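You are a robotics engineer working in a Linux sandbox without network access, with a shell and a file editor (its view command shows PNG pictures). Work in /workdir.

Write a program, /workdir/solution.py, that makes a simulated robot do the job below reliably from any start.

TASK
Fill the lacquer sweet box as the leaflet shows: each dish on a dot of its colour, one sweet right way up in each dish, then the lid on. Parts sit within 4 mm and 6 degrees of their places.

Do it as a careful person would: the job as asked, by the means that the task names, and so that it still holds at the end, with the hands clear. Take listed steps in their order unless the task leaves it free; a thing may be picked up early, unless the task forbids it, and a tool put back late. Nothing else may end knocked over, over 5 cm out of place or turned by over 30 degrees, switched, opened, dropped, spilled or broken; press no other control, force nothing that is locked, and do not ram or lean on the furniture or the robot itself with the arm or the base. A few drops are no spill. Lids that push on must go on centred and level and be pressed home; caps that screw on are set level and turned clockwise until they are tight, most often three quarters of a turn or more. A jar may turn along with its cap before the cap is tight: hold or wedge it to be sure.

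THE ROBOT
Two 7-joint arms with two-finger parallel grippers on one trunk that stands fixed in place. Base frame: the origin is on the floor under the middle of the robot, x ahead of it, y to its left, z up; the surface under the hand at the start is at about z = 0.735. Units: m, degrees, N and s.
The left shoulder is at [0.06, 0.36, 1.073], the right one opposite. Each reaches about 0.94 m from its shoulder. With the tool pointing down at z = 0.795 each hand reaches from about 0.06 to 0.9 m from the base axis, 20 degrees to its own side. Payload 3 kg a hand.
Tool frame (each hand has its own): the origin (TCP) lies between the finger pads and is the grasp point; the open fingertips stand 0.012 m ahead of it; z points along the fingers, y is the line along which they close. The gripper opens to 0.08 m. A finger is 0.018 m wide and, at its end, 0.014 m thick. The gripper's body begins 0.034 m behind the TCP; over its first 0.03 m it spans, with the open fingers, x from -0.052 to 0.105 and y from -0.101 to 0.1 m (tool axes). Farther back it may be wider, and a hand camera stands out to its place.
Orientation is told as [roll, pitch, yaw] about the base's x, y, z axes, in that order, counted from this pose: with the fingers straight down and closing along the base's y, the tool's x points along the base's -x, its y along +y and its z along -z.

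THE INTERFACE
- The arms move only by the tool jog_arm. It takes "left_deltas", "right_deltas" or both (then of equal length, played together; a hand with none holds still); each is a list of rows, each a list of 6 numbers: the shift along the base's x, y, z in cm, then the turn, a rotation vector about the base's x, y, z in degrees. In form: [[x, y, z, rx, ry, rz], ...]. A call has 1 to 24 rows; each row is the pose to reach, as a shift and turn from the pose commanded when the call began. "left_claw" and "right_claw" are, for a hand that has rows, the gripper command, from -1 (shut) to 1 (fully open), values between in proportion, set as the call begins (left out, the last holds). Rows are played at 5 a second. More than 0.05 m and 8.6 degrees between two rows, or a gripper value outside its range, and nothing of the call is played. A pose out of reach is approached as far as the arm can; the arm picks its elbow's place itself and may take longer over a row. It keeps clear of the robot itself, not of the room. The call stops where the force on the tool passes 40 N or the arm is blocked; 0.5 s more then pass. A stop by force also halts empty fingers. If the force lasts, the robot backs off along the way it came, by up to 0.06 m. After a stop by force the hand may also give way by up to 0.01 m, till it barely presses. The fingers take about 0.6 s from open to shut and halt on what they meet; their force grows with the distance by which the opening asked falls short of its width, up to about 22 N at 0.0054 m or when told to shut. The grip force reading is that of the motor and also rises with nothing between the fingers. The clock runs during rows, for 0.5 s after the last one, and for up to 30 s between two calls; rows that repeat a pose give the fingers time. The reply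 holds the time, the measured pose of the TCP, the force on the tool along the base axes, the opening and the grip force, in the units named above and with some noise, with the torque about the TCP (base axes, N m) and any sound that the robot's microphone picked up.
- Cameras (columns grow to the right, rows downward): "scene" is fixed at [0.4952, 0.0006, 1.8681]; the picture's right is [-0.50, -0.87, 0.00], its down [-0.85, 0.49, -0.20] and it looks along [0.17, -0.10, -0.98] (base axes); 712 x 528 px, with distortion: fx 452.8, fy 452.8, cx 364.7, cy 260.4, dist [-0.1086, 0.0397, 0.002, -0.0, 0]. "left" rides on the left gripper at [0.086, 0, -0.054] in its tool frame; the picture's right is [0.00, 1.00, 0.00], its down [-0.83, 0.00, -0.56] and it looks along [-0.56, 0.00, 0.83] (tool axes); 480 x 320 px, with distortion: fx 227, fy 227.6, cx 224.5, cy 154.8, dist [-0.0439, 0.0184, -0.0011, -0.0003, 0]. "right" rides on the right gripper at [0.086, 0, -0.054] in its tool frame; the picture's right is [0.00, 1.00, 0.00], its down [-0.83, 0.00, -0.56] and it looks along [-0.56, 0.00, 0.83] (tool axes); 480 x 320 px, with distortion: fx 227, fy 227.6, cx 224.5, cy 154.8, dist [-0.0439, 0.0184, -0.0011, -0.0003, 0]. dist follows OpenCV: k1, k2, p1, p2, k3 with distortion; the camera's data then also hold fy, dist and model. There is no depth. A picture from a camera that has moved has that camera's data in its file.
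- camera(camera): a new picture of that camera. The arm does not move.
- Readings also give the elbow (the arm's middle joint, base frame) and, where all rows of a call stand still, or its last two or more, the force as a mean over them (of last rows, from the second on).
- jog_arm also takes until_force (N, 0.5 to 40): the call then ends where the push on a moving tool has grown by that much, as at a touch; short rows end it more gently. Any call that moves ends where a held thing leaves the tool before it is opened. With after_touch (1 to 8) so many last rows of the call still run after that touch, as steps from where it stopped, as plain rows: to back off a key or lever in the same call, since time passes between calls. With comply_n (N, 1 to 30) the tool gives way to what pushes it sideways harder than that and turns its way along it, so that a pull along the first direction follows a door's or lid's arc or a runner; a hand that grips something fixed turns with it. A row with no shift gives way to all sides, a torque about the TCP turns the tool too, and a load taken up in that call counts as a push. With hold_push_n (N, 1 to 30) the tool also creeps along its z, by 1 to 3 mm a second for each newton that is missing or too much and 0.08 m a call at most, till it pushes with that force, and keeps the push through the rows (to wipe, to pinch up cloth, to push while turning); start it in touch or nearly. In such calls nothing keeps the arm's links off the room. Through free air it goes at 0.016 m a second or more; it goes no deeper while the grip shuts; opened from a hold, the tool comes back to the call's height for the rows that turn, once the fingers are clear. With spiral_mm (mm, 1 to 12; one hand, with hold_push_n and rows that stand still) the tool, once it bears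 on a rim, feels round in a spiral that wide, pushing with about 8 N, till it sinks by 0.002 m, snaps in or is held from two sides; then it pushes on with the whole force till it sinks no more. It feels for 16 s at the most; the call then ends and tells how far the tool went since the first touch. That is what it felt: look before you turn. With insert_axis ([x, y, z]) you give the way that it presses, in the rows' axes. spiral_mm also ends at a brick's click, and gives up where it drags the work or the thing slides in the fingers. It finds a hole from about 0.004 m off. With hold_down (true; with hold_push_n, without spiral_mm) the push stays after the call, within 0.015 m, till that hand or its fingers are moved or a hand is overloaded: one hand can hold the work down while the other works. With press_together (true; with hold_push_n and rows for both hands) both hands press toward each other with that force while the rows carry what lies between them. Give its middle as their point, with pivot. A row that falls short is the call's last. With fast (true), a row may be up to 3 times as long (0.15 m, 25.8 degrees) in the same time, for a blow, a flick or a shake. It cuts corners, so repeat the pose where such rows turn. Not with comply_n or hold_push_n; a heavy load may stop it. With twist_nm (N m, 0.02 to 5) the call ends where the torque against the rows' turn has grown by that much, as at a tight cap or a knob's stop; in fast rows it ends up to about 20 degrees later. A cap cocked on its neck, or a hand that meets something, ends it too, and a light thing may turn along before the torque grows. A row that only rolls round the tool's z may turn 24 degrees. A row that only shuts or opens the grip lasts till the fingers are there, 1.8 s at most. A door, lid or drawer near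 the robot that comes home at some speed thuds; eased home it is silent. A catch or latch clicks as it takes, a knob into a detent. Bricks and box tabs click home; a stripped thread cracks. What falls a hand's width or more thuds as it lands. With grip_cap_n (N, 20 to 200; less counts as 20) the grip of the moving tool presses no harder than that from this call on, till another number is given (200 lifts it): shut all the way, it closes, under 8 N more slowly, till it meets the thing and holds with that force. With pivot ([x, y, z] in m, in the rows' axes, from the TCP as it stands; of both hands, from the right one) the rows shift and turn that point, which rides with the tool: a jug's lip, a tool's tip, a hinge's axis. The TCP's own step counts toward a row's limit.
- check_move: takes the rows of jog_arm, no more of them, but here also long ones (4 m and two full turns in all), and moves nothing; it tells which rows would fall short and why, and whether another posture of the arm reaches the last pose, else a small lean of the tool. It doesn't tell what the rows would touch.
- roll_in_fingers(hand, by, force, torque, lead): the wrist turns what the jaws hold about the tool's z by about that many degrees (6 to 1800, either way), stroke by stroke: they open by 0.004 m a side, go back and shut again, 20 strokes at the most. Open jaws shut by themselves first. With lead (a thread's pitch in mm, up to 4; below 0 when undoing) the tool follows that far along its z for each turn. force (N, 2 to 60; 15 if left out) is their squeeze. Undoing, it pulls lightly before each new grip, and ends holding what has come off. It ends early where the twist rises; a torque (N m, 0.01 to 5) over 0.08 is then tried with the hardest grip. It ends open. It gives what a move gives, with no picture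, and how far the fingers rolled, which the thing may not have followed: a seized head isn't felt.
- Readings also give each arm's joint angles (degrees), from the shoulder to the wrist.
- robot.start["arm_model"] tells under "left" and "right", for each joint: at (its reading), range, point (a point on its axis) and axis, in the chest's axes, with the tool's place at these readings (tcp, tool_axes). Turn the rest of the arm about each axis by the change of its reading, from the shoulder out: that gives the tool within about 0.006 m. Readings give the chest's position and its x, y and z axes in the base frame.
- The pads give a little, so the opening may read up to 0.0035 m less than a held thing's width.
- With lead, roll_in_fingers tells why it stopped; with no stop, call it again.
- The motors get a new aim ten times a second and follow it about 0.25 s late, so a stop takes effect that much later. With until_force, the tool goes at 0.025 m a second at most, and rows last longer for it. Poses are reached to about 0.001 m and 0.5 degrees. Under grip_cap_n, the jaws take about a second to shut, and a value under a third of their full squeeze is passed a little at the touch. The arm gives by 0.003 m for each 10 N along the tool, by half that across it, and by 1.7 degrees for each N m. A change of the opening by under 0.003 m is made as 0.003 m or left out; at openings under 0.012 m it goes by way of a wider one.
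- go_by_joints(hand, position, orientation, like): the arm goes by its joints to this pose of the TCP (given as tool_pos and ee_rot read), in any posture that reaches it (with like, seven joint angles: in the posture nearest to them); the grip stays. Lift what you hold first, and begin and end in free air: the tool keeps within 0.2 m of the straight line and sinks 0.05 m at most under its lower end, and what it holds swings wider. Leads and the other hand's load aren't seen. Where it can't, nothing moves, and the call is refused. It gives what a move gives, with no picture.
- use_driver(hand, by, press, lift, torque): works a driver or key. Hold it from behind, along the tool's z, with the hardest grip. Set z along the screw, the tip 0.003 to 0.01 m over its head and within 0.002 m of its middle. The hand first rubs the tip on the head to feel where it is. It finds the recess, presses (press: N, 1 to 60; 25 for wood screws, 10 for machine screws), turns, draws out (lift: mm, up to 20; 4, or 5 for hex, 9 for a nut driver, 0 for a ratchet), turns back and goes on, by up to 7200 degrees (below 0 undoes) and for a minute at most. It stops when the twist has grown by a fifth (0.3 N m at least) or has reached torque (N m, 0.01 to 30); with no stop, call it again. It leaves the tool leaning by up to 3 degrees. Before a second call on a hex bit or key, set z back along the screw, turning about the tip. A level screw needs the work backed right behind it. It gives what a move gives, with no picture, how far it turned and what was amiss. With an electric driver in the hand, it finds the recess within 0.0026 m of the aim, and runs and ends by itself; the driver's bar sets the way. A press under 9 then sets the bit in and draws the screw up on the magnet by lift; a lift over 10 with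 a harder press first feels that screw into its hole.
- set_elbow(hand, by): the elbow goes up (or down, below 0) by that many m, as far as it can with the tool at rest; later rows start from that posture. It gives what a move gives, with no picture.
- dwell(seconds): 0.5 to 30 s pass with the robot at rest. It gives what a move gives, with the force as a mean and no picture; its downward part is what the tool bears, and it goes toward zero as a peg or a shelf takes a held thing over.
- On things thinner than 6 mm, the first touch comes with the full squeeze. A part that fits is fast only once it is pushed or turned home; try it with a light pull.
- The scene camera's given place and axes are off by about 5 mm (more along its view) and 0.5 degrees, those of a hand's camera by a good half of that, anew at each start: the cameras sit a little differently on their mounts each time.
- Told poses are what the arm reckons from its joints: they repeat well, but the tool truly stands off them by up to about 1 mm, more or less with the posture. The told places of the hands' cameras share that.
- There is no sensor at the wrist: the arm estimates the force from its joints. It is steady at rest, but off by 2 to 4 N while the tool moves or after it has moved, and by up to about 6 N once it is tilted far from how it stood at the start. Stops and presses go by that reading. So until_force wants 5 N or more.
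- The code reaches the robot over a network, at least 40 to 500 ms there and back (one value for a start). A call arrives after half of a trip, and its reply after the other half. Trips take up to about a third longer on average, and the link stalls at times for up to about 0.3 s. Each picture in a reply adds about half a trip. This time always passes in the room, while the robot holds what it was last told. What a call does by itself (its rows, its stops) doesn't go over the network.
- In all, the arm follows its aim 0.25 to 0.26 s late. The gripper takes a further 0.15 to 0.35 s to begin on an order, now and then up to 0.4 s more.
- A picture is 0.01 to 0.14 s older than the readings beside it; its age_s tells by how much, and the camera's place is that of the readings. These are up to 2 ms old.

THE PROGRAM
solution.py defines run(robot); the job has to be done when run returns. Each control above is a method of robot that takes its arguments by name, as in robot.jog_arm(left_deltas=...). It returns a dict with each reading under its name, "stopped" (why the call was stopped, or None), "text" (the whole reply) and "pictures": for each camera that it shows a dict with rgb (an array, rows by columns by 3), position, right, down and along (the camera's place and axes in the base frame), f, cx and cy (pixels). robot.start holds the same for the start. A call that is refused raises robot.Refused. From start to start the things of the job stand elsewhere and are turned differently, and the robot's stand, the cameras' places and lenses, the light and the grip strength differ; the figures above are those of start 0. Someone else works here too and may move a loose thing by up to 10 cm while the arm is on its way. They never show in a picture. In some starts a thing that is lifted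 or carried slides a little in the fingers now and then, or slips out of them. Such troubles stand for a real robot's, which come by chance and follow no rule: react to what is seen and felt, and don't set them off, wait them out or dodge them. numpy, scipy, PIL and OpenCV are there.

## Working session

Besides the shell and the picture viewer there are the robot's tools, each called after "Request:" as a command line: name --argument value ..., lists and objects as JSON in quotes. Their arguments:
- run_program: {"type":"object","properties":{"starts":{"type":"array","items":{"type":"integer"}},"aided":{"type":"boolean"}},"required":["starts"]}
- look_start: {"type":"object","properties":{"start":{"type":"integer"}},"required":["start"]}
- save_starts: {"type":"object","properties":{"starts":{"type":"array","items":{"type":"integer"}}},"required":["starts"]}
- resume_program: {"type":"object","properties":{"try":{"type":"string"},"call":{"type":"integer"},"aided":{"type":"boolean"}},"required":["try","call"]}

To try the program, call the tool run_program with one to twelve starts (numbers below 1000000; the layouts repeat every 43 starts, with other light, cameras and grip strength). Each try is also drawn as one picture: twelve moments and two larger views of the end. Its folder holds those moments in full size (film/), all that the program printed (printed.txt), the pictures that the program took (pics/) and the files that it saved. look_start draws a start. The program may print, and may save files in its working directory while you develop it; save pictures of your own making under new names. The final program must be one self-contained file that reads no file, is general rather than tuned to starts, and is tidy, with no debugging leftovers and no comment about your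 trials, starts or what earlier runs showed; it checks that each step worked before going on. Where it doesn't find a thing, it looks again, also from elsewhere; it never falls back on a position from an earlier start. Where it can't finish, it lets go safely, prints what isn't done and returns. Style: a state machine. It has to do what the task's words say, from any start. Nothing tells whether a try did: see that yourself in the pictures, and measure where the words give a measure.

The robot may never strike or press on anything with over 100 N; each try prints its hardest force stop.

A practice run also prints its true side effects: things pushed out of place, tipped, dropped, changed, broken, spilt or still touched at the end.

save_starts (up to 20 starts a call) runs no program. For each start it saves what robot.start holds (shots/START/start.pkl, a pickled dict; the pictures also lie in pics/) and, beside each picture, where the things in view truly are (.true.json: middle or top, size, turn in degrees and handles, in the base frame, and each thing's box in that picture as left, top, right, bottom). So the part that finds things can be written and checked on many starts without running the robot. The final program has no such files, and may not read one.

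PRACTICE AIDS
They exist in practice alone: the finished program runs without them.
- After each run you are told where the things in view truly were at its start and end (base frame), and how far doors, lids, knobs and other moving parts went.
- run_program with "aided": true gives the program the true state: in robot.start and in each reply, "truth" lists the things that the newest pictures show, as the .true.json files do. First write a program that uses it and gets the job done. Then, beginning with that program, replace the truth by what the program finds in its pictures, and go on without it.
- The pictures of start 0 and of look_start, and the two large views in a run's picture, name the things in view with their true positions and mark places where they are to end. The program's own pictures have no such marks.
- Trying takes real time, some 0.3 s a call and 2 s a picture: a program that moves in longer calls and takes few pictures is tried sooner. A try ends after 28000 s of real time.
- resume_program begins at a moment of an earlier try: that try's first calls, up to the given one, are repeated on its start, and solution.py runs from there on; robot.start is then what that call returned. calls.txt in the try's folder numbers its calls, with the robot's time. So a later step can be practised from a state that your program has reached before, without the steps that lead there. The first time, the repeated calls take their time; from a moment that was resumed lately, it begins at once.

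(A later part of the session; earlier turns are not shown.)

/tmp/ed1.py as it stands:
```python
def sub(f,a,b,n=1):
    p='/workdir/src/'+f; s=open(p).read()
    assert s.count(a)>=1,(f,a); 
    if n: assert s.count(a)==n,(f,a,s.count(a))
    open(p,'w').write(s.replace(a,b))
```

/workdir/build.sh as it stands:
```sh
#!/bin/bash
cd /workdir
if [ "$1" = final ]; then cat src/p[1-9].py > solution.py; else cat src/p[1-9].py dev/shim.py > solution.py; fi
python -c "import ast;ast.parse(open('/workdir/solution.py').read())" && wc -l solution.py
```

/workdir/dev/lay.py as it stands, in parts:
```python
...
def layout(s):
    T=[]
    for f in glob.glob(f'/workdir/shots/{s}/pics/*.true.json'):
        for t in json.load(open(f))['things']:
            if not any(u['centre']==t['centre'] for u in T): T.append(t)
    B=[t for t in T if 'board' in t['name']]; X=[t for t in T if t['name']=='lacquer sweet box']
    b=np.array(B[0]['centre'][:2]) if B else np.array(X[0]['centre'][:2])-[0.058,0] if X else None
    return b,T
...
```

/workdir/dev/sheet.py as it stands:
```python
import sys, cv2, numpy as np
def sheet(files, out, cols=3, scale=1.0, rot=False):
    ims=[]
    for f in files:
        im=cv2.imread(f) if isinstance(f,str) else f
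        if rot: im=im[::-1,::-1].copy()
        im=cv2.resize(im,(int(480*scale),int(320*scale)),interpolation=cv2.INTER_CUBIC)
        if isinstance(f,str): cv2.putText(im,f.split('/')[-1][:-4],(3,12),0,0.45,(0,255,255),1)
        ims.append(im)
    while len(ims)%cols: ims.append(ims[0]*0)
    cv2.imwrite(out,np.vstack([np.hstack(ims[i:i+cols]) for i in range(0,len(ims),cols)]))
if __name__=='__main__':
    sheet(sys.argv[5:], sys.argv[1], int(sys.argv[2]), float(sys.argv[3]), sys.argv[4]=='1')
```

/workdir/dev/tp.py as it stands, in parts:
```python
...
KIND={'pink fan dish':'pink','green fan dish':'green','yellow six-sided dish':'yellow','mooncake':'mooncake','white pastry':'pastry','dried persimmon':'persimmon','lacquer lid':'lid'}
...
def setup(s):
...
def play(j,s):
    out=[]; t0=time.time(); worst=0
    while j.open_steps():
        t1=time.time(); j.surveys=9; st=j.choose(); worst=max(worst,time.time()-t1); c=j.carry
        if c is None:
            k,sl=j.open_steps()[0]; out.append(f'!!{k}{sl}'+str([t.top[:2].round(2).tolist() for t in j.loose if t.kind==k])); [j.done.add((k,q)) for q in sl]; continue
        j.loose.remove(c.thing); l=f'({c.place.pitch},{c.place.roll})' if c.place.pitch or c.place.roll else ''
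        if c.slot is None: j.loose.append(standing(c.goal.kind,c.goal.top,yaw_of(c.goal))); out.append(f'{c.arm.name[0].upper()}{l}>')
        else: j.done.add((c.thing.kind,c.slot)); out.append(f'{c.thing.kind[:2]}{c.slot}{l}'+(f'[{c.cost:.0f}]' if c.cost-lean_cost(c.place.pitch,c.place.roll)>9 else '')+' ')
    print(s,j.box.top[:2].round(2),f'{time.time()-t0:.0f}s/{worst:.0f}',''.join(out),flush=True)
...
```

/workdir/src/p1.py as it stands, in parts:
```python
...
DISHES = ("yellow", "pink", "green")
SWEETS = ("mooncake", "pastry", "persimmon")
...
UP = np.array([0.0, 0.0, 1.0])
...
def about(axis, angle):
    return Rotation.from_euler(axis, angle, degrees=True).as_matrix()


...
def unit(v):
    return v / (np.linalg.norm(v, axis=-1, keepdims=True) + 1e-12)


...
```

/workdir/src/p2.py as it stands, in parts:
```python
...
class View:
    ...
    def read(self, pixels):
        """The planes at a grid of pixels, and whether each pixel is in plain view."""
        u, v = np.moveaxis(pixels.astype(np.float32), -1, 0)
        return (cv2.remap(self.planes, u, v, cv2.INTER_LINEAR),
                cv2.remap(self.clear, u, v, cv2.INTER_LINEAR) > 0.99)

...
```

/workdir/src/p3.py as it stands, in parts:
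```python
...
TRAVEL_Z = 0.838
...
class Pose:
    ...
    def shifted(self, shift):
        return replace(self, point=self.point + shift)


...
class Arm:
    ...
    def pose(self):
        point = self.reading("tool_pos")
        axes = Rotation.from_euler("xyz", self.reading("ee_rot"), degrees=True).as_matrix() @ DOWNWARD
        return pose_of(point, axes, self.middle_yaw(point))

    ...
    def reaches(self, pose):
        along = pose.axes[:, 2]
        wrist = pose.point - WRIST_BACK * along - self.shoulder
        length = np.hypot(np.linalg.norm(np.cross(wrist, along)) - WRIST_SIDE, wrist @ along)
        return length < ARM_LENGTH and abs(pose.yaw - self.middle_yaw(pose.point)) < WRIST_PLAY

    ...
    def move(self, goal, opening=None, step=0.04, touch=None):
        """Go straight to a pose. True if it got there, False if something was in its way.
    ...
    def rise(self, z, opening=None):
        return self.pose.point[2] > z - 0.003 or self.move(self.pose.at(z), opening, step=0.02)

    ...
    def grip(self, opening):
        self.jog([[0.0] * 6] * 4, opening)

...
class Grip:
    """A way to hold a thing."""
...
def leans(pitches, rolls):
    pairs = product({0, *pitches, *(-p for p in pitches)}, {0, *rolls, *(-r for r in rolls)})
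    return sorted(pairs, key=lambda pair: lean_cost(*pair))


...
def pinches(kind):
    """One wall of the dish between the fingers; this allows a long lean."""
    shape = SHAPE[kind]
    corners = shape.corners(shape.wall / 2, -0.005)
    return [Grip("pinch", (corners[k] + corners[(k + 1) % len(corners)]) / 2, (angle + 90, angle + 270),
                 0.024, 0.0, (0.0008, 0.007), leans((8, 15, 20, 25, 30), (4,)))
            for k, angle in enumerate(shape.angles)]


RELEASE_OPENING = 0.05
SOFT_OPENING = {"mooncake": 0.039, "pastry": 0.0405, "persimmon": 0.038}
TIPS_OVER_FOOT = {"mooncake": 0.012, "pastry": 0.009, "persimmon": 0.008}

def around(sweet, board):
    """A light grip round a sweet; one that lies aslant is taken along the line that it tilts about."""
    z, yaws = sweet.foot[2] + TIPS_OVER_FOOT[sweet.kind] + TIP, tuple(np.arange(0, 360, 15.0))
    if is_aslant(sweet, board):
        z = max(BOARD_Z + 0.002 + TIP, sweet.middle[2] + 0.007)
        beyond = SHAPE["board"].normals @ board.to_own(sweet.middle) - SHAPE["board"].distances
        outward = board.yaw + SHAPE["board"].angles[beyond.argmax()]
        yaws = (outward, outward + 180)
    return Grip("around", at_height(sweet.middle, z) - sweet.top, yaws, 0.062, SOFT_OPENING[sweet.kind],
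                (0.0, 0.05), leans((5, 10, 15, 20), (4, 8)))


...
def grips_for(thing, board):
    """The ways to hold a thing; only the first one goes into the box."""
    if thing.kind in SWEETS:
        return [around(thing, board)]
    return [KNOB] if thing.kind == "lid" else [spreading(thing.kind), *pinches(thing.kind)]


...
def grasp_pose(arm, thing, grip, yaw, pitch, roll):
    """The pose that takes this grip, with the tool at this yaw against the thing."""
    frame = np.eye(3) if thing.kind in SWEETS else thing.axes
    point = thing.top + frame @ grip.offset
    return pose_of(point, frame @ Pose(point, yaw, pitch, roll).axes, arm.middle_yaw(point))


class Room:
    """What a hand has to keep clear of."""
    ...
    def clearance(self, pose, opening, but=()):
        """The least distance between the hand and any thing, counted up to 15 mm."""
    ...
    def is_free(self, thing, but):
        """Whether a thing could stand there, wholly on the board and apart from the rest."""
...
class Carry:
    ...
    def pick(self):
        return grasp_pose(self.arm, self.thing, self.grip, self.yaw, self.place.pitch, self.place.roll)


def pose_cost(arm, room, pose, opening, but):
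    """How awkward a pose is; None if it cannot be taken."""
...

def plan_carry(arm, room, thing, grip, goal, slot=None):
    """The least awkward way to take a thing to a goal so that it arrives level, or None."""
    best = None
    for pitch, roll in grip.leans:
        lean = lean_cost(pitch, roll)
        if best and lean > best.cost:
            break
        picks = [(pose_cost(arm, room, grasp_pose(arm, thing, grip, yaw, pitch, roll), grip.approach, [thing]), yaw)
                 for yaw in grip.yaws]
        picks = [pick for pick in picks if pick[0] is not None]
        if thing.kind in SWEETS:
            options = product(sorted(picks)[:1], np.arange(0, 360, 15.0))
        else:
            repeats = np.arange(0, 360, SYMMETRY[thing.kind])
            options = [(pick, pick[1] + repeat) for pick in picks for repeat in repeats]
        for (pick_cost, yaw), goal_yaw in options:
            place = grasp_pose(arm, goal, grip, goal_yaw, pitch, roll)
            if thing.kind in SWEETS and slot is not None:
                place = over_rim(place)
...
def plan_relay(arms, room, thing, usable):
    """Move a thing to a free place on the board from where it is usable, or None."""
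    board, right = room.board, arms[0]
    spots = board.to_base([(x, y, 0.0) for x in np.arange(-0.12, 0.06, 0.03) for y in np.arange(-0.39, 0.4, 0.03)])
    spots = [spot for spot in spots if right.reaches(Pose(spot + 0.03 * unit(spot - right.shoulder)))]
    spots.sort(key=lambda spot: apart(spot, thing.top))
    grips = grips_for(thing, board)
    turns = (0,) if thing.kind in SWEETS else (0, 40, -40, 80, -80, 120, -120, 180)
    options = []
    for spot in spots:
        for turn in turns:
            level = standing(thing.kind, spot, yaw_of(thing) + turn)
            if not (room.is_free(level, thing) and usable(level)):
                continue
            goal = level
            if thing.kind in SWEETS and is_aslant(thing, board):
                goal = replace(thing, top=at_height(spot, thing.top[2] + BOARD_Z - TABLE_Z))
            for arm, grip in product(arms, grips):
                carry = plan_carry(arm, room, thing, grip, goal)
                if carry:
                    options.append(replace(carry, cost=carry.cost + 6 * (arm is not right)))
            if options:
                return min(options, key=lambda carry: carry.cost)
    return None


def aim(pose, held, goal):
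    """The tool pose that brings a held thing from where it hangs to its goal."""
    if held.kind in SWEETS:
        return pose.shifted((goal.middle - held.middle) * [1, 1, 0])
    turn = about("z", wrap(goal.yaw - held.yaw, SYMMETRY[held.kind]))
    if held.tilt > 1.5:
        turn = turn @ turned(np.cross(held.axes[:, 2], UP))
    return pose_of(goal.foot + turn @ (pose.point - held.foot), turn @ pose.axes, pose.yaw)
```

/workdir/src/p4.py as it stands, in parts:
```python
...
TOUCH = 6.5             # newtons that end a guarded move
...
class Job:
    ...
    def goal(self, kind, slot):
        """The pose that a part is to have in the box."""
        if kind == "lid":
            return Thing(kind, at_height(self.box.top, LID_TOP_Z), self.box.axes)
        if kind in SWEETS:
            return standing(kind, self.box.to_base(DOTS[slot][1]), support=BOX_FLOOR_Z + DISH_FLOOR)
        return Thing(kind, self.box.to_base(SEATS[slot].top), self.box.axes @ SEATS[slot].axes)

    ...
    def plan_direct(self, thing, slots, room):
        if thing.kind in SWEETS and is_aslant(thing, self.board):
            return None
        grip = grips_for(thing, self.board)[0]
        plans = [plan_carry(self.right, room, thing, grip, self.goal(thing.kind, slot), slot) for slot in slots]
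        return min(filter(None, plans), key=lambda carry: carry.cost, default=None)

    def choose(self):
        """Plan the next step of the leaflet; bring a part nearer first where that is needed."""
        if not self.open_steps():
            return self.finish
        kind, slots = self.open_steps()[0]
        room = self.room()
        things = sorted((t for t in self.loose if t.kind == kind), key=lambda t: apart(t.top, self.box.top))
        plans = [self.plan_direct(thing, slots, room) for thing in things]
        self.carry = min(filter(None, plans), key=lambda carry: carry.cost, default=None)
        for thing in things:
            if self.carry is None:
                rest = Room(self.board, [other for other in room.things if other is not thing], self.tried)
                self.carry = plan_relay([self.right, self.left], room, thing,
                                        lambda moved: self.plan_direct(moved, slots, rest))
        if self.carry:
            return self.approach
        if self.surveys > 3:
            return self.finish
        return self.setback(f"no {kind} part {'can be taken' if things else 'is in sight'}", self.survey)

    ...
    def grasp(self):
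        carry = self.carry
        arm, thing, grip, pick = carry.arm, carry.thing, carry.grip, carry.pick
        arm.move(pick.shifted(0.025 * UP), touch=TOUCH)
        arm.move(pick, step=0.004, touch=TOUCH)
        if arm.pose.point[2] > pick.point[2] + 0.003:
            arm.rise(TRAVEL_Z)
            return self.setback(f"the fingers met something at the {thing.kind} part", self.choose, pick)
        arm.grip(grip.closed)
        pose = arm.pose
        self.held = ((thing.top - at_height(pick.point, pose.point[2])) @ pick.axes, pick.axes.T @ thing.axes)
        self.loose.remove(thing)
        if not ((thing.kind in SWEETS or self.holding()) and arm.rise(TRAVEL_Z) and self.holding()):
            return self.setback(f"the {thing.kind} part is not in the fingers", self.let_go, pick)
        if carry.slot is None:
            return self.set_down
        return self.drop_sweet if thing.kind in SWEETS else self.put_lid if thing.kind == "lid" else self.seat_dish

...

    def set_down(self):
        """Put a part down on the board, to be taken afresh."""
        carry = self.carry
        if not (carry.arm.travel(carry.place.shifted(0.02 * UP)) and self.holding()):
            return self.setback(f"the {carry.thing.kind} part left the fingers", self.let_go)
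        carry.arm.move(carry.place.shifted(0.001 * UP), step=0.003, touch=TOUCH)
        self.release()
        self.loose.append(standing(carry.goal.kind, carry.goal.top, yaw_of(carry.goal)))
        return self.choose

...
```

```bash
cd /workdir; sed -i 's/leans((8, 15, 20, 25, 30), (4,))/leans((8, 15, 20, 25, 30, 35, 40), (4,))/' src/p3.py; cd dev; sed -i "s/l=f'({c.place.pitch},{c.place.roll})' if c.place.pitch or c.place.roll else ''/l=f'({c.place.pitch:.0f},{c.place.roll:.0f})' if abs(c.place.pitch)+abs(c.place.roll)>0.1 else ''/" tp.py; (timeout 570 python tp.py '[14,20]+list(range(22,32))' > /tmp/o1 &) ; timeout 570 python tp.py 'range(32,43)'; sleep 20; cat /tmp/o1
```

```text
32 [ 0.75 -0.18] 10s/3 ye0 pi4 pi6(5,0) L>pi2 gr1 L>gr3 L>gr5 mo2[10] mo4[10] mo6[11] pa5[10] R>pa3[10] R>pa1[10] R>pe0[10] li0 
33 [ 0.7  -0.13] 159s/70 ye0 pi4 pi2 L>pi6 gr3 L>gr5 L>gr1 mo2[10] R>mo4[10] !!mooncake[6][[0.45, -0.21]]pa5[10] pa3[11] !!pastry[1][[0.45, -0.15]]R>pe0[10] li0 
34 [ 0.7  -0.23] 9s/3 ye0 pi4 pi6 L>pi2 gr3 gr5 gr1 mo2[10] mo4[10] mo6[11] pa5[10] pa3[10] R>pa1[10] R>pe0[10] li0 
35 [ 0.7  -0.13] 199s/70 ye0 pi4 pi2 L>pi6 gr3 L>gr5 L>gr1 mo2[10] R>mo4[10] !!mooncake[6][[0.45, -0.26]]pa5[10] R>pa3[10] !!pastry[1][[0.45, -0.32]]pe0[10] li0 
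36 [ 0.8  -0.13] 12s/3 ye0 L>pi4 L>pi6 L>pi2(-14,0) gr3 L(-0,4)>gr5 L>gr1(-10,10) mo4[10] mo6[11] R>mo2(10,0)[20] pa5[10] pa3[10] R>pa1(15,-0)[27] pe0[10] li0 
37 [ 0.75 -0.28] 8s/3 ye0 pi4 pi2 L>pi6 gr3 gr1 gr5(-10,0) mo4[10] R>mo2[10] R>mo6[11] pa5[10] pa1[10] pa3[11] pe0[10] li0 
38 [ 0.7  -0.18] 10s/3 ye0 pi6 pi4 L>pi2 gr3 gr5(5,-3) R>gr1 mo2[10] mo4[10] mo6[11] pa5[10] R>pa3[10] R>pa1[10] R>pe0[10] li0 
39 [ 0.8  -0.23] 10s/3 ye0 pi4 pi6 L>pi2 gr3 R(-30,0)>gr5 L>gr1(-0,6) mo2[10] mo4[10] mo6[11] pa5[10] pa3[11] R>pa1(10,0)[21] pe0[10] li0 
40 [ 0.8  -0.13] 12s/4 ye0 L>pi4 L>pi6 L>pi2(-0,10)[39] gr5 L(-0,4)>gr3 L>gr1(-10,10) mo4[10] mo6[11] R>mo2(10,0)[20] pa5[10] pa3[10] pa1(15,-0)[27] pe0[10] li0 
41 [ 0.7  -0.08] 7s/2 ye0 pi4 L>pi2 L>pi6 gr3 L>gr5 L>gr1 mo2[10] mo6[11] R>mo4[11] pa5[10] pa3[11] R>pa1[11] pe0[10] li0 
42 [ 0.7  -0.13] 43s/35 ye0 pi4 pi6 L>pi2 gr3 L>gr5 L>gr1 mo2[10] mo4[10] !!mooncake[6][[0.46, -0.17]]pa5[10] pa1[10] pa3[11] pe0[10] li0 
14 [ 0.8  -0.23] 88s/40 ye0 pi4 pi6 L>pi2 gr3 L>gr5 !!green[1][[0.87, -0.02]]mo2[10] mo4[10] R>mo6[11] pa5[10] pa3[11] R>pa1(10,0)[21] R>pe0[10] li0 
20 [ 0.8  -0.23] 12s/3 ye0 pi6 pi4(5,0) L>pi2 gr3 L(-35,0)>gr5 L>gr1(-0,6) mo2[10] mo4[10] mo6[11] pa5[10] R>pa3[11] R>pa1(10,0)[21] pe0[10] li0 
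22 [ 0.7  -0.13] 8s/2 ye0 pi4 pi6(10,0) L>pi2 gr3 L>gr5 L>gr1 mo2[10] mo4[10] R>mo6[10] pa5[10] pa1[11] R>pa3[10] pe0[10] li0 
23 [ 0.75 -0.23] 11s/3 ye0 pi4 pi6 L>pi2 gr3 gr5(5,-3) gr1(-0,8)[31] mo2[10] mo4[10] mo6[11] pa5[10] pa1[10] pa3[11] pe0[10] li0 
24 [ 0.8  -0.18] 13s/3 ye0 pi4 pi2(5,0) L>pi6(-5,0) gr3 L(-25,0)>gr5 L>gr1(-0,8) R>mo4[10] R>mo6[11] R>mo2(5,0)[15] pa5[10] pa3[11] pa1(10,0)[21] pe0[10] li0 
25 [ 0.7  -0.23] 9s/3 ye0 pi4 pi2 L>pi6 gr3 gr5 gr1 mo2[10] mo4[10] mo6[11] pa5[10] pa1[11] R>pa3[11] pe0[10] li0 
26 [ 0.7  -0.13] 8s/2 ye0 pi4 pi2 L>pi6 gr3 L>gr5 L>gr1 mo2[10] mo6[11] R>mo4[10] pa5[10] R>pa3[10] R>pa1[10] pe0[10] li0 
27 [ 0.8  -0.13] 15s/5 ye0 L>pi4 L>pi6 L>pi2(-10,-3) gr3 L(-25,4)>gr5 L>gr1(-10,10) mo4[10] mo6[11] R>mo2(10,0)[20] pa5[10] pa3[10] pa1(15,-0)[27] R>pe0[10] li0 
28 [ 0.8  -0.18] 9s/1 ye0 pi4(5,0) pi6(-5,-8) L>pi2(-5,0) gr5 L(-25,0)>gr3 L>gr1(-0,8) mo4[10] R>mo6[11] R>mo2(5,0)[15] pa5[10] R>pa3[10] R>pa1(10,0)[21] R>pe0[10] li0 
29 [ 0.7  -0.23] 10s/3 ye0 pi4 pi2 L>pi6 gr3 gr5 gr1 mo2[10] mo4[10] R>mo6[11] pa5[10] pa1[10] pa3[11] pe0[10] li0 
30 [ 0.75 -0.23] 10s/3 ye0 pi4 pi2 L>pi6 gr3 gr5(5,-3) R(-0,-4)>gr1 mo2[10] R>mo4[10] R>mo6[11] pa5[10] pa1[10] pa3[11] pe0[10] li0 
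31 [ 0.8  -0.13] 15s/4 ye0 L>pi4 L>pi6 L>pi2(-14,0) gr3 L(-0,4)>gr5 L>gr1(-10,10) mo4[10] mo6[10] R>mo2(10,0)[20] pa5[10] pa3[11] pa1(15,-0)[27] pe0[10] li0 
```

```bash
cd /workdir/dev; cat > /tmp/q.py <<'E'
import sys; sys.argv=['x']; sys.path.insert(0,'/workdir/dev')
exec(open('/workdir/dev/tp.py').read().split("if __name__")[0])
for s in (33,35,42,27,14):
    b,T=layout(s); print(s,b)
    for t in T:
        k=KIND.get(t['name'])
        if k and (k in SWEETS or s==14): print('   ',k,t['centre'],t['tilt'],t['yaw'],'beyond edge %.0f'%(1000*(b[0]-0.17-t['centre'][0])))
E
python /tmp/q.py; python - <<'E'
import sys; sys.path.insert(0,'/workdir/dev')
from sheet import sheet
import cv2,glob
ims=[]
for s in (33,35,42,14):
    im=cv2.imread(glob.glob(f'/workdir/shots/{s}/pics/*scene.png')[0]); ims.append(cv2.resize(im[60:420,180:620],None,fx=2,fy=2,interpolation=cv2.INTER_CUBIC))
sheet(ims,'/tmp/a.png',2,1.8)
E
```

```text
33 [ 0.64 -0.13]
    mooncake [0.453, -0.212, 0.753] 20 111.0 beyond edge 17
    pastry [0.455, -0.146, 0.754] 26 98.0 beyond edge 15
    mooncake [0.455, -0.509, 0.754] 22 -58.0 beyond edge 15
    pastry [0.544, -0.387, 0.759] 0 -2.0 beyond edge -74
    mooncake [0.505, -0.299, 0.759] 0 116.0 beyond edge -35
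    pastry [0.488, -0.61, 0.747] 0 31.0 beyond edge -18
    persimmon [0.46, -0.402, 0.753] 41 -32.0 beyond edge 10
35 [ 0.64 -0.13]
    mooncake [0.508, -0.407, 0.759] 0 163.0 beyond edge -38
    pastry [0.457, 0.2, 0.754] 29 30.0 beyond edge 13
    mooncake [0.459, -0.536, 0.755] 26 -157.0 beyond edge 11
    pastry [0.454, -0.323, 0.753] 24 14.0 beyond edge 16
    mooncake [0.454, -0.258, 0.754] 21 173.0 beyond edge 16
    pastry [0.537, -0.633, 0.747] 0 -73.0 beyond edge -67
    persimmon [0.522, -0.251, 0.757] 0 -90.0 beyond edge -52
42 [ 0.64 -0.13]
    mooncake [0.522, -0.324, 0.759] 0 -90.0 beyond edge -52
    pastry [0.543, -0.117, 0.759] 0 -104.0 beyond edge -73
    mooncake [0.528, -0.568, 0.759] 0 39.0 beyond edge -58
    pastry [0.522, -0.397, 0.759] 0 -90.0 beyond edge -52
    mooncake [0.463, -0.171, 0.757] 36 167.0 beyond edge 7
    pastry [0.485, -0.477, 0.759] 0 53.0 beyond edge -15
    persimmon [0.474, -0.238, 0.757] 0 165.0 beyond edge -4
27 NoneTraceback (most recent call last):
  File "/tmp/q.py", line 7, in <module>
    if k and (k in SWEETS or s==14): print('   ',k,t['centre'],t['tilt'],t['yaw'],'beyond edge %.0f'%(1000*(b[0]-0.17-t['centre'][0])))
                                                                                                            ~^^^
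TypeError: 'NoneType' object is not subscriptable
```

View /tmp/a.png

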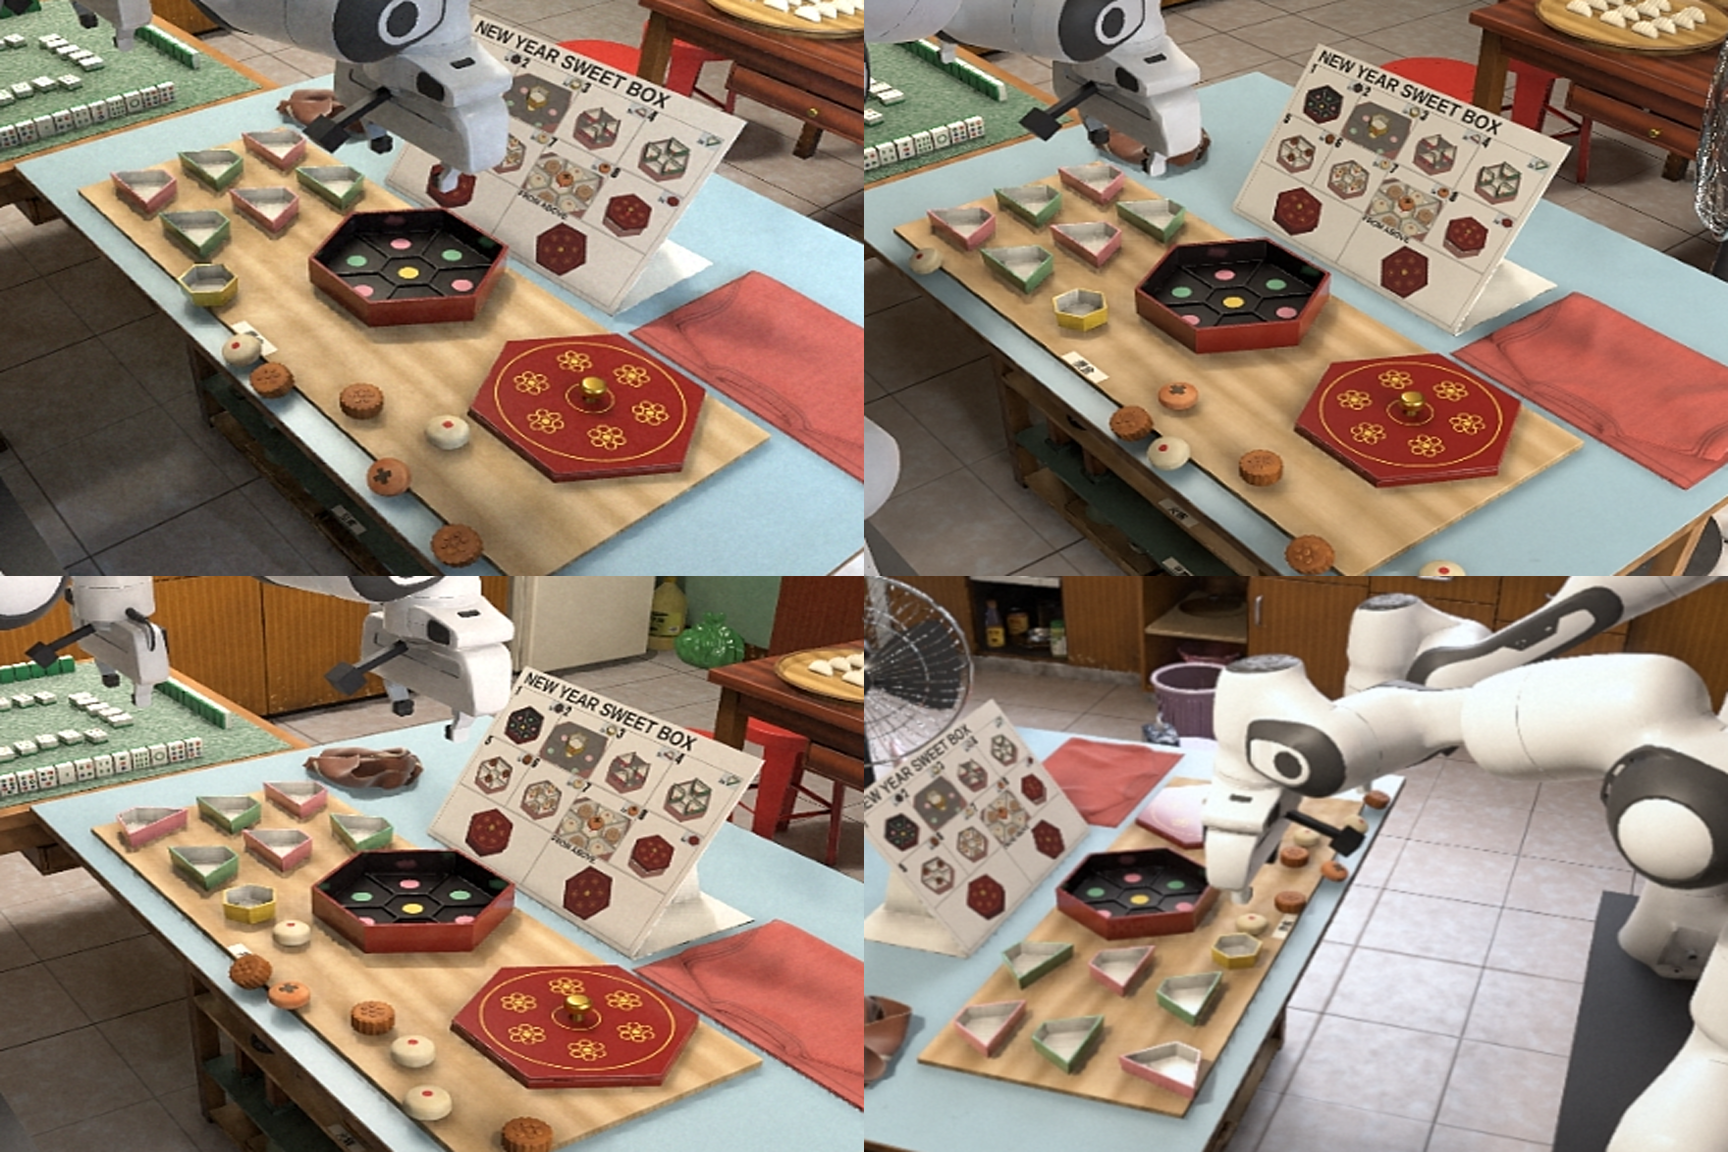

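```bash
cd /workdir; cat > /tmp/e4.py <<'E'
exec(open('/tmp/ed1.py').read())
sub('p3.py','def around(sweet, board):','def around(sweet, board, approach):')
sub('p3.py','sweet.top, yaws, 0.062, SOFT','sweet.top, yaws, approach, SOFT')
sub('p3.py','return [around(thing, board)]','return [around(thing, board, 0.062), around(thing, board, 0.051)]')
E
python /tmp/e4.py; cd dev; cat > /tmp/q.py <<'E'
import sys; sys.argv=['x']; sys.path.insert(0,'/workdir/dev')
exec(open('/workdir/dev/tp.py').read().split("if __name__")[0])
for s in (14,20):
  j=setup(s); th=[t for t in j.loose if t.kind=='green' and t.top[0]>0.85][0]; print(th.top,th.yaw,j.board.top,j.box.top)
  room=Room(j.board,[j.box,th],[])
  for arm in (j.right,j.left):
    for gi,g in enumerate(grips_for(th,j.board)):
        for yaw in g.yaws:
            o=[]
            for pitch in (-55,-45,-40,-35,-30,-20,20,30,35,40,45,55):
                for roll in (0,-4,4):
                    p=grasp_pose(arm,th,g,yaw,pitch,roll)
                    if arm.reaches(p): o.append(f'{pitch},{roll}:{1000*room.clearance(p,g.approach,[th]):.0f}')
            if o: print(arm.name,g.name,gi,yaw,f'{p.yaw:.0f}',' '.join(o))
E
python /tmp/q.py; timeout 400 python tp.py '[33,35,42]'
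```

```text
[ 0.87  -0.016  0.775] 164.0 [ 0.74  -0.23   0.747] [ 0.798 -0.23   0.793]
right pinch 1 270.0 74 35,-4:-15 40,-4:-24 45,0:-27 45,-4:-32 55,0:-44 55,-4:-48
right pinch 2 210.0 14 30,0:-4 30,-4:-6 30,4:-6 35,0:-9 35,-4:-15 35,4:-15 40,0:-18 40,-4:-24 40,4:-24 45,0:-27 45,-4:-32 45,4:-32 55,0:-44 55,-4:-48 55,4:-48
right pinch 2 390.0 194 -55,0:-3 -55,-4:-4 -55,4:-4 -45,0:-4 -45,-4:-4 -45,4:-3 -40,0:-3 -40,-4:-4 -40,4:-3 -35,0:-4 -35,-4:-4 -35,4:-3 -30,0:-4 -30,-4:-4 -30,4:-4
left pinch 4 510.0 -46 55,0:-44 55,4:-48
[ 0.87  -0.015  0.775] -175.00000000000003 [ 0.74  -0.23   0.747] [ 0.798 -0.23   0.793]
right pinch 2 210.0 35 30,0:-4 30,-4:-6 35,0:-9 35,-4:-15 35,4:-15 40,0:-18 40,-4:-24 40,4:-24 45,0:-27 45,-4:-32 45,4:-32 55,0:-44 55,-4:-48 55,4:-47
right pinch 2 390.0 215 -55,0:-3 -55,-4:-4 -55,4:-4 -45,0:-4 -45,-4:-4 -45,4:-3 -40,0:-4 -40,-4:-3 -40,4:-3 -35,0:-3 -35,-4:-2 -35,4:-4 -30,0:-3 -30,4:-3
left pinch 4 330.0 -205 -55,0:-0 -55,-4:-4 -55,4:-4 -45,0:8 -45,-4:5 -45,4:5 -40,0:8 -40,-4:7 -40,4:7 -35,0:8 -35,-4:7 -35,4:7
left pinch 4 510.0 -25 35,0:-9 35,-4:-15 35,4:-15 40,0:-18 40,-4:-24 40,4:-24 45,0:-27 45,-4:-32 45,4:-32 55,0:-44 55,-4:-48 55,4:-48
33 [ 0.7  -0.13] 9s/2 ye0 pi4 pi2 L>pi6 gr3 L>gr5 L>gr1 mo2[10] R>mo6[10] R>mo4[10] pa5[10] pa3[11] R>pa1[11] R>pe0[10] li0 
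35 [ 0.7  -0.13] 9s/1 ye0 pi4 pi2 L>pi6 gr3 L>gr5 L>gr1 mo2[10] R>mo4[10] R>mo6[11] pa5[10] R>pa1[10] R>pa3[10] pe0[10] li0 
42 [ 0.7  -0.13] 10s/3 ye0 pi4 pi6 L>pi2 gr3 L>gr5 L>gr1 mo2[10] mo4[10] R>mo6[10] pa5[10] pa1[10] pa3[11] pe0[10] li0 
```

```bash
cd /workdir; cat > /tmp/e5.py <<'E'
exec(open('/tmp/ed1.py').read())
f='p3.py'
sub(f,'leans((8, 15, 20, 25, 30, 35, 40), (4,))','leans((8, 15, 20, 25, 30), (4,))')
sub(f,'''RELEASE_OPENING = 0.05
''','''# The shut fingers in a dish, to draw it nearer.
HOOK = Grip("hook", -0.003 * UP, tuple(np.arange(0, 360, 10.0)), 0.0, 0.0, (), leans((20, 25, 30, 35), ()))
HOOK_PLAY = 0.018

RELEASE_OPENING = 0.05
''')
sub(f,'''def plan_carry(arm, room, thing, grip, goal, slot=None):
''','''def ways_to_take(arm, room, thing, grip, pitch, roll):
    """Cost and yaw of each way to take a grip at this lean."""
    picks = [(pose_cost(arm, room, grasp_pose(arm, thing, grip, yaw, pitch, roll), grip.approach, [thing]), yaw)
             for yaw in grip.yaws]
    return [pick for pick in picks if pick[0] is not None]


def plan_carry(arm, room, thing, grip, goal, slot=None):
''')
sub(f,'''        picks = [(pose_cost(arm, room, grasp_pose(arm, thing, grip, yaw, pitch, roll), grip.approach, [thing]), yaw)
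                 for yaw in grip.yaws]
        picks = [pick for pick in picks if pick[0] is not None]
''','''        picks = ways_to_take(arm, room, thing, grip, pitch, roll)
''')
sub(f,'''    grips = grips_for(thing, board)
''','''    ways = [(arm, grip) for arm, grip in product(arms, grips_for(thing, board))
            if any(ways_to_take(arm, room, thing, grip, *lean) for lean in grip.leans)]
''')
sub(f,'''    for spot in spots:
        for turn in turns:''','''    for spot in spots if ways else ():
        for turn in turns:''')
sub(f,'''            for arm, grip in product(arms, grips):
''','''            for arm, grip in ways:
''')
sub(f,'''def aim(pose, held, goal):''','''def plan_drag(arms, room, dish):
    """Draw a dish that no grip reaches along the board toward a shoulder, or None."""
    options = []
    for arm, turn in product(arms, (0, 25, -25)):
        way = about("z", turn) @ unit((arm.shoulder - dish.top) * [1, 1, 0])
        stations = [replace(dish, top=dish.top + length * way) for length in (0.03, 0.05, 0.07)]
        if all(room.is_free(station, dish) for station in stations):
            options.append(plan_carry(arm, room, dish, HOOK, stations[-1]))
    return cheapest(options)


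def cheapest(carries):
    return min(filter(None, carries), key=lambda carry: carry.cost, default=None)


def aim(pose, held, goal):''')
sub(f,'''                return min(options, key=lambda carry: carry.cost)
''','''                return cheapest(options)
''')
f='p4.py'
sub(f,'''        plans = [plan_carry(self.right, room, thing, grip, self.goal(thing.kind, slot), slot) for slot in slots]
        return min(filter(None, plans), key=lambda carry: carry.cost, default=None)
''','''        return cheapest(plan_carry(self.right, room, thing, grip, self.goal(thing.kind, slot), slot) for slot in slots)
''')
sub(f,'''        plans = [self.plan_direct(thing, slots, room) for thing in things]
        self.carry = min(filter(None, plans), key=lambda carry: carry.cost, default=None)
        for thing in things:
            if self.carry is None:
                rest = Room(self.board, [other for other in room.things if other is not thing], self.tried)
                self.carry = plan_relay([self.right, self.left], room, thing,
                                        lambda moved: self.plan_direct(moved, slots, rest))
''','''        arms = [self.right, self.left]
        self.carry = cheapest(self.plan_direct(thing, slots, room) for thing in things)
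        for thing in things:
            rest = Room(self.board, [other for other in room.things if other is not thing], self.tried)
            self.carry = self.carry or plan_relay(arms, room, thing, lambda moved: self.plan_direct(moved, slots, rest))
        for dish in things if kind in DISHES else ():
            self.carry = self.carry or plan_drag(arms, room, dish)
''')
sub(f,'''        arm.grip(grip.closed)
''','''        if grip is HOOK:
            return self.drag
        arm.grip(grip.closed)
''')
sub(f,'''    def set_down(self):''','''    def drag(self):
        """Draw the dish along the board; the next approach tells where it came to stand."""
        carry = self.carry
        way = unit(carry.place.point - carry.pick.point)
        carry.arm.move(carry.place.shifted(HOOK_PLAY * way), step=0.005, touch=TOUCH)
        carry.arm.move(carry.arm.pose.shifted(-HOOK_PLAY / 2 * way), step=0.005)
        carry.arm.rise(TRAVEL_Z)
        carry.thing.top = carry.goal.top
        return self.choose

    def set_down(self):''')
E
python /tmp/e5.py; sed -i 's/^_STATES=.locate_box/_STATES='"'"'drag locate_box/' dev/shim.py; cd dev; timeout 400 python tp.py '[14,20,39,28]'; cd ..; ./build.sh
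```

```text
14 [ 0.8  -0.23] 9s/2 ye0 pi4 pi6 L>pi2 gr3 L>gr5 !!green[1][[0.87, -0.02]]mo2[10] mo4[10] R>mo6[11] pa5[10] pa3[11] R>pa1(10,0)[21] R>pe0[10] li0 
20 [ 0.8  -0.23] 10s/3 ye0 pi6 pi4(5,0) L>pi2 gr3 L>gr5 !!green[1][[0.87, -0.02]]mo2[10] mo4[10] mo6[11] pa5[10] R>pa3[11] R>pa1(10,0)[21] pe0[10] li0 
39 [ 0.8  -0.23] 8s/2 ye0 pi4 pi6 L>pi2 gr3 R(-30,0)>gr5 L>gr1(-0,6) mo2[10] mo4[10] mo6[11] pa5[10] pa3[11] R>pa1(10,0)[21] pe0[10] li0 
28 [ 0.8  -0.18] 8s/1 ye0 pi4(5,0) pi6(-5,-8) L>pi2(-5,0) gr5 L(-25,0)>gr3 L>gr1(-0,8) mo4[10] R>mo6[11] R>mo2(5,0)[15] pa5[10] R>pa3[10] R>pa1(10,0)[21] R>pe0[10] li0 
1469 solution.py
```

```bash
cd /workdir/dev; cat > /tmp/q.py <<'E'
import sys; sys.argv=['x']; sys.path.insert(0,'/workdir/dev')
exec(open('/workdir/dev/tp.py').read().split("if __name__")[0])
for s in (14,20):
  j=setup(s); th=[t for t in j.loose if t.kind=='green' and t.top[0]>0.85][0]; print(th.top,th.yaw,j.board.top,j.box.top)
  room=Room(j.board,[j.box,th],[])
  for arm in (j.right,j.left):
    for turn in (0,25,-25):
        way = about("z", turn) @ unit((arm.shoulder - th.top) * [1, 1, 0])
        print(arm.name,turn,[room.is_free(replace(th, top=th.top + l * way),th) for l in (0.03,0.05,0.07)])
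    for pitch in (-45,-40,-35,-30,-25,25,30,35):
        o=[]
        for yaw in HOOK.yaws:
            p=grasp_pose(arm,th,HOOK,yaw,pitch,0)
            if arm.reaches(p): o.append(f'{p.yaw:.0f}:{1000*room.clearance(p,0,[th]):.0f}')
        print(arm.name,pitch,' '.join(o))
E
python /tmp/q.py
```

```text
[ 0.87  -0.016  0.775] 164.0 [ 0.74  -0.23   0.747] [ 0.798 -0.23   0.793]
right 0 [True, True, True]
right 25 [True, True, False]
right -25 [True, True, True]
right -45 174:1 184:-4 194:3 204:8 214:1 224:1
right -40 184:-3 194:2 204:7 214:0 224:2
right -35 194:2 204:6 214:2
right -30 
right -25 
right 25 
right 30 
right 35 14:-7 24:-7 34:-7
left 0 [True, True, True]
left 25 [True, True, True]
left -25 [True, True, True]
left -45 
left -40 
left -35 
left -30 
left -25 
left 25 
left 30 
left 35 
[ 0.87  -0.015  0.775] -175.00000000000003 [ 0.74  -0.23   0.747] [ 0.798 -0.23   0.793]
right 0 [True, True, True]
right 25 [True, False, False]
right -25 [True, True, True]
right -45 185:-2 195:4 205:7 215:-1 225:3 175:2
right -40 185:-2 195:4 205:6 215:-1 225:4
right -35 195:4 205:4
right -30 
right -25 
right 25 
right 30 
right 35 15:-7 25:-7
left 0 [True, True, True]
left 25 [True, True, True]
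left -25 [True, True, True]
left -45 
left -40 
left -35 
left -30 
left -25 
left 25 
left 30 
left 35 
```

```bash
cd /workdir; cat > /tmp/e6.py <<'E'
exec(open('/tmp/ed1.py').read())
f='p3.py'
sub(f,'''    for arm, turn in product(arms, (0, 25, -25)):
        way = about("z", turn) @ unit((arm.shoulder - dish.top) * [1, 1, 0])
        stations = [replace(dish, top=dish.top + length * way) for length in (0.03, 0.05, 0.07)]
        if all(room.is_free(station, dish) for station in stations):
            options.append(plan_carry(arm, room, dish, HOOK, stations[-1]))
''','''    for arm, nearer, turn in product(arms, arms, (0, 25, -25)):
        way = about("z", turn) @ unit((nearer.shoulder - dish.top) * [1, 1, 0])
        stations = [replace(dish, top=dish.top + length * way) for length in (0.03, 0.05, 0.07)]
        carry = all(room.is_free(new, dish) for new in stations) and plan_carry(arm, room, dish, HOOK, stations[-1])
        if carry:
            costs = [pose_cost(arm, room, carry.pick.shifted(length * way), HOOK.closed, [dish])
                     for length in np.arange(0.01, 0.1, 0.01)]
            if None not in costs:
                options.append(replace(carry, cost=carry.cost + max(costs)))
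''')
sub(f,'leans((20, 25, 30, 35), ())','leans((20, 25, 30, 35, 40), ())')
E
python /tmp/e6.py; cd dev; sed -i "s/out.append(f'{c.arm.name\[0\].upper()}{l}>')/out.append(f'{c.arm.name[0].upper()}{l}'+('hook%s'%c.goal.top[:2].round(2) if c.grip is HOOK else '')+'>')/" tp.py; timeout 400 python tp.py '[14,20]'; cd ..; ./build.sh
```

```text
14 [ 0.8  -0.23] 9s/2 ye0 pi4 pi6 L>pi2 gr3 L>gr5 R(-35,0)hook[0.81 0.01]>L>gr1(-0,6) mo2[10] mo4[10] R>mo6[11] pa5[10] pa3[11] R>pa1(10,0)[21] R>pe0[10] li0 
20 [ 0.8  -0.23] 10s/3 ye0 pi6 pi4(5,0) L>pi2 gr3 L>gr5 R(-35,0)hook[0.81 0.01]>R(-0,-4)>gr1(-0,6) mo2[10] mo4[10] mo6[11] pa5[10] R>pa3[11] R>pa1(10,0)[21] pe0[10] li0 
1473 solution.py
```

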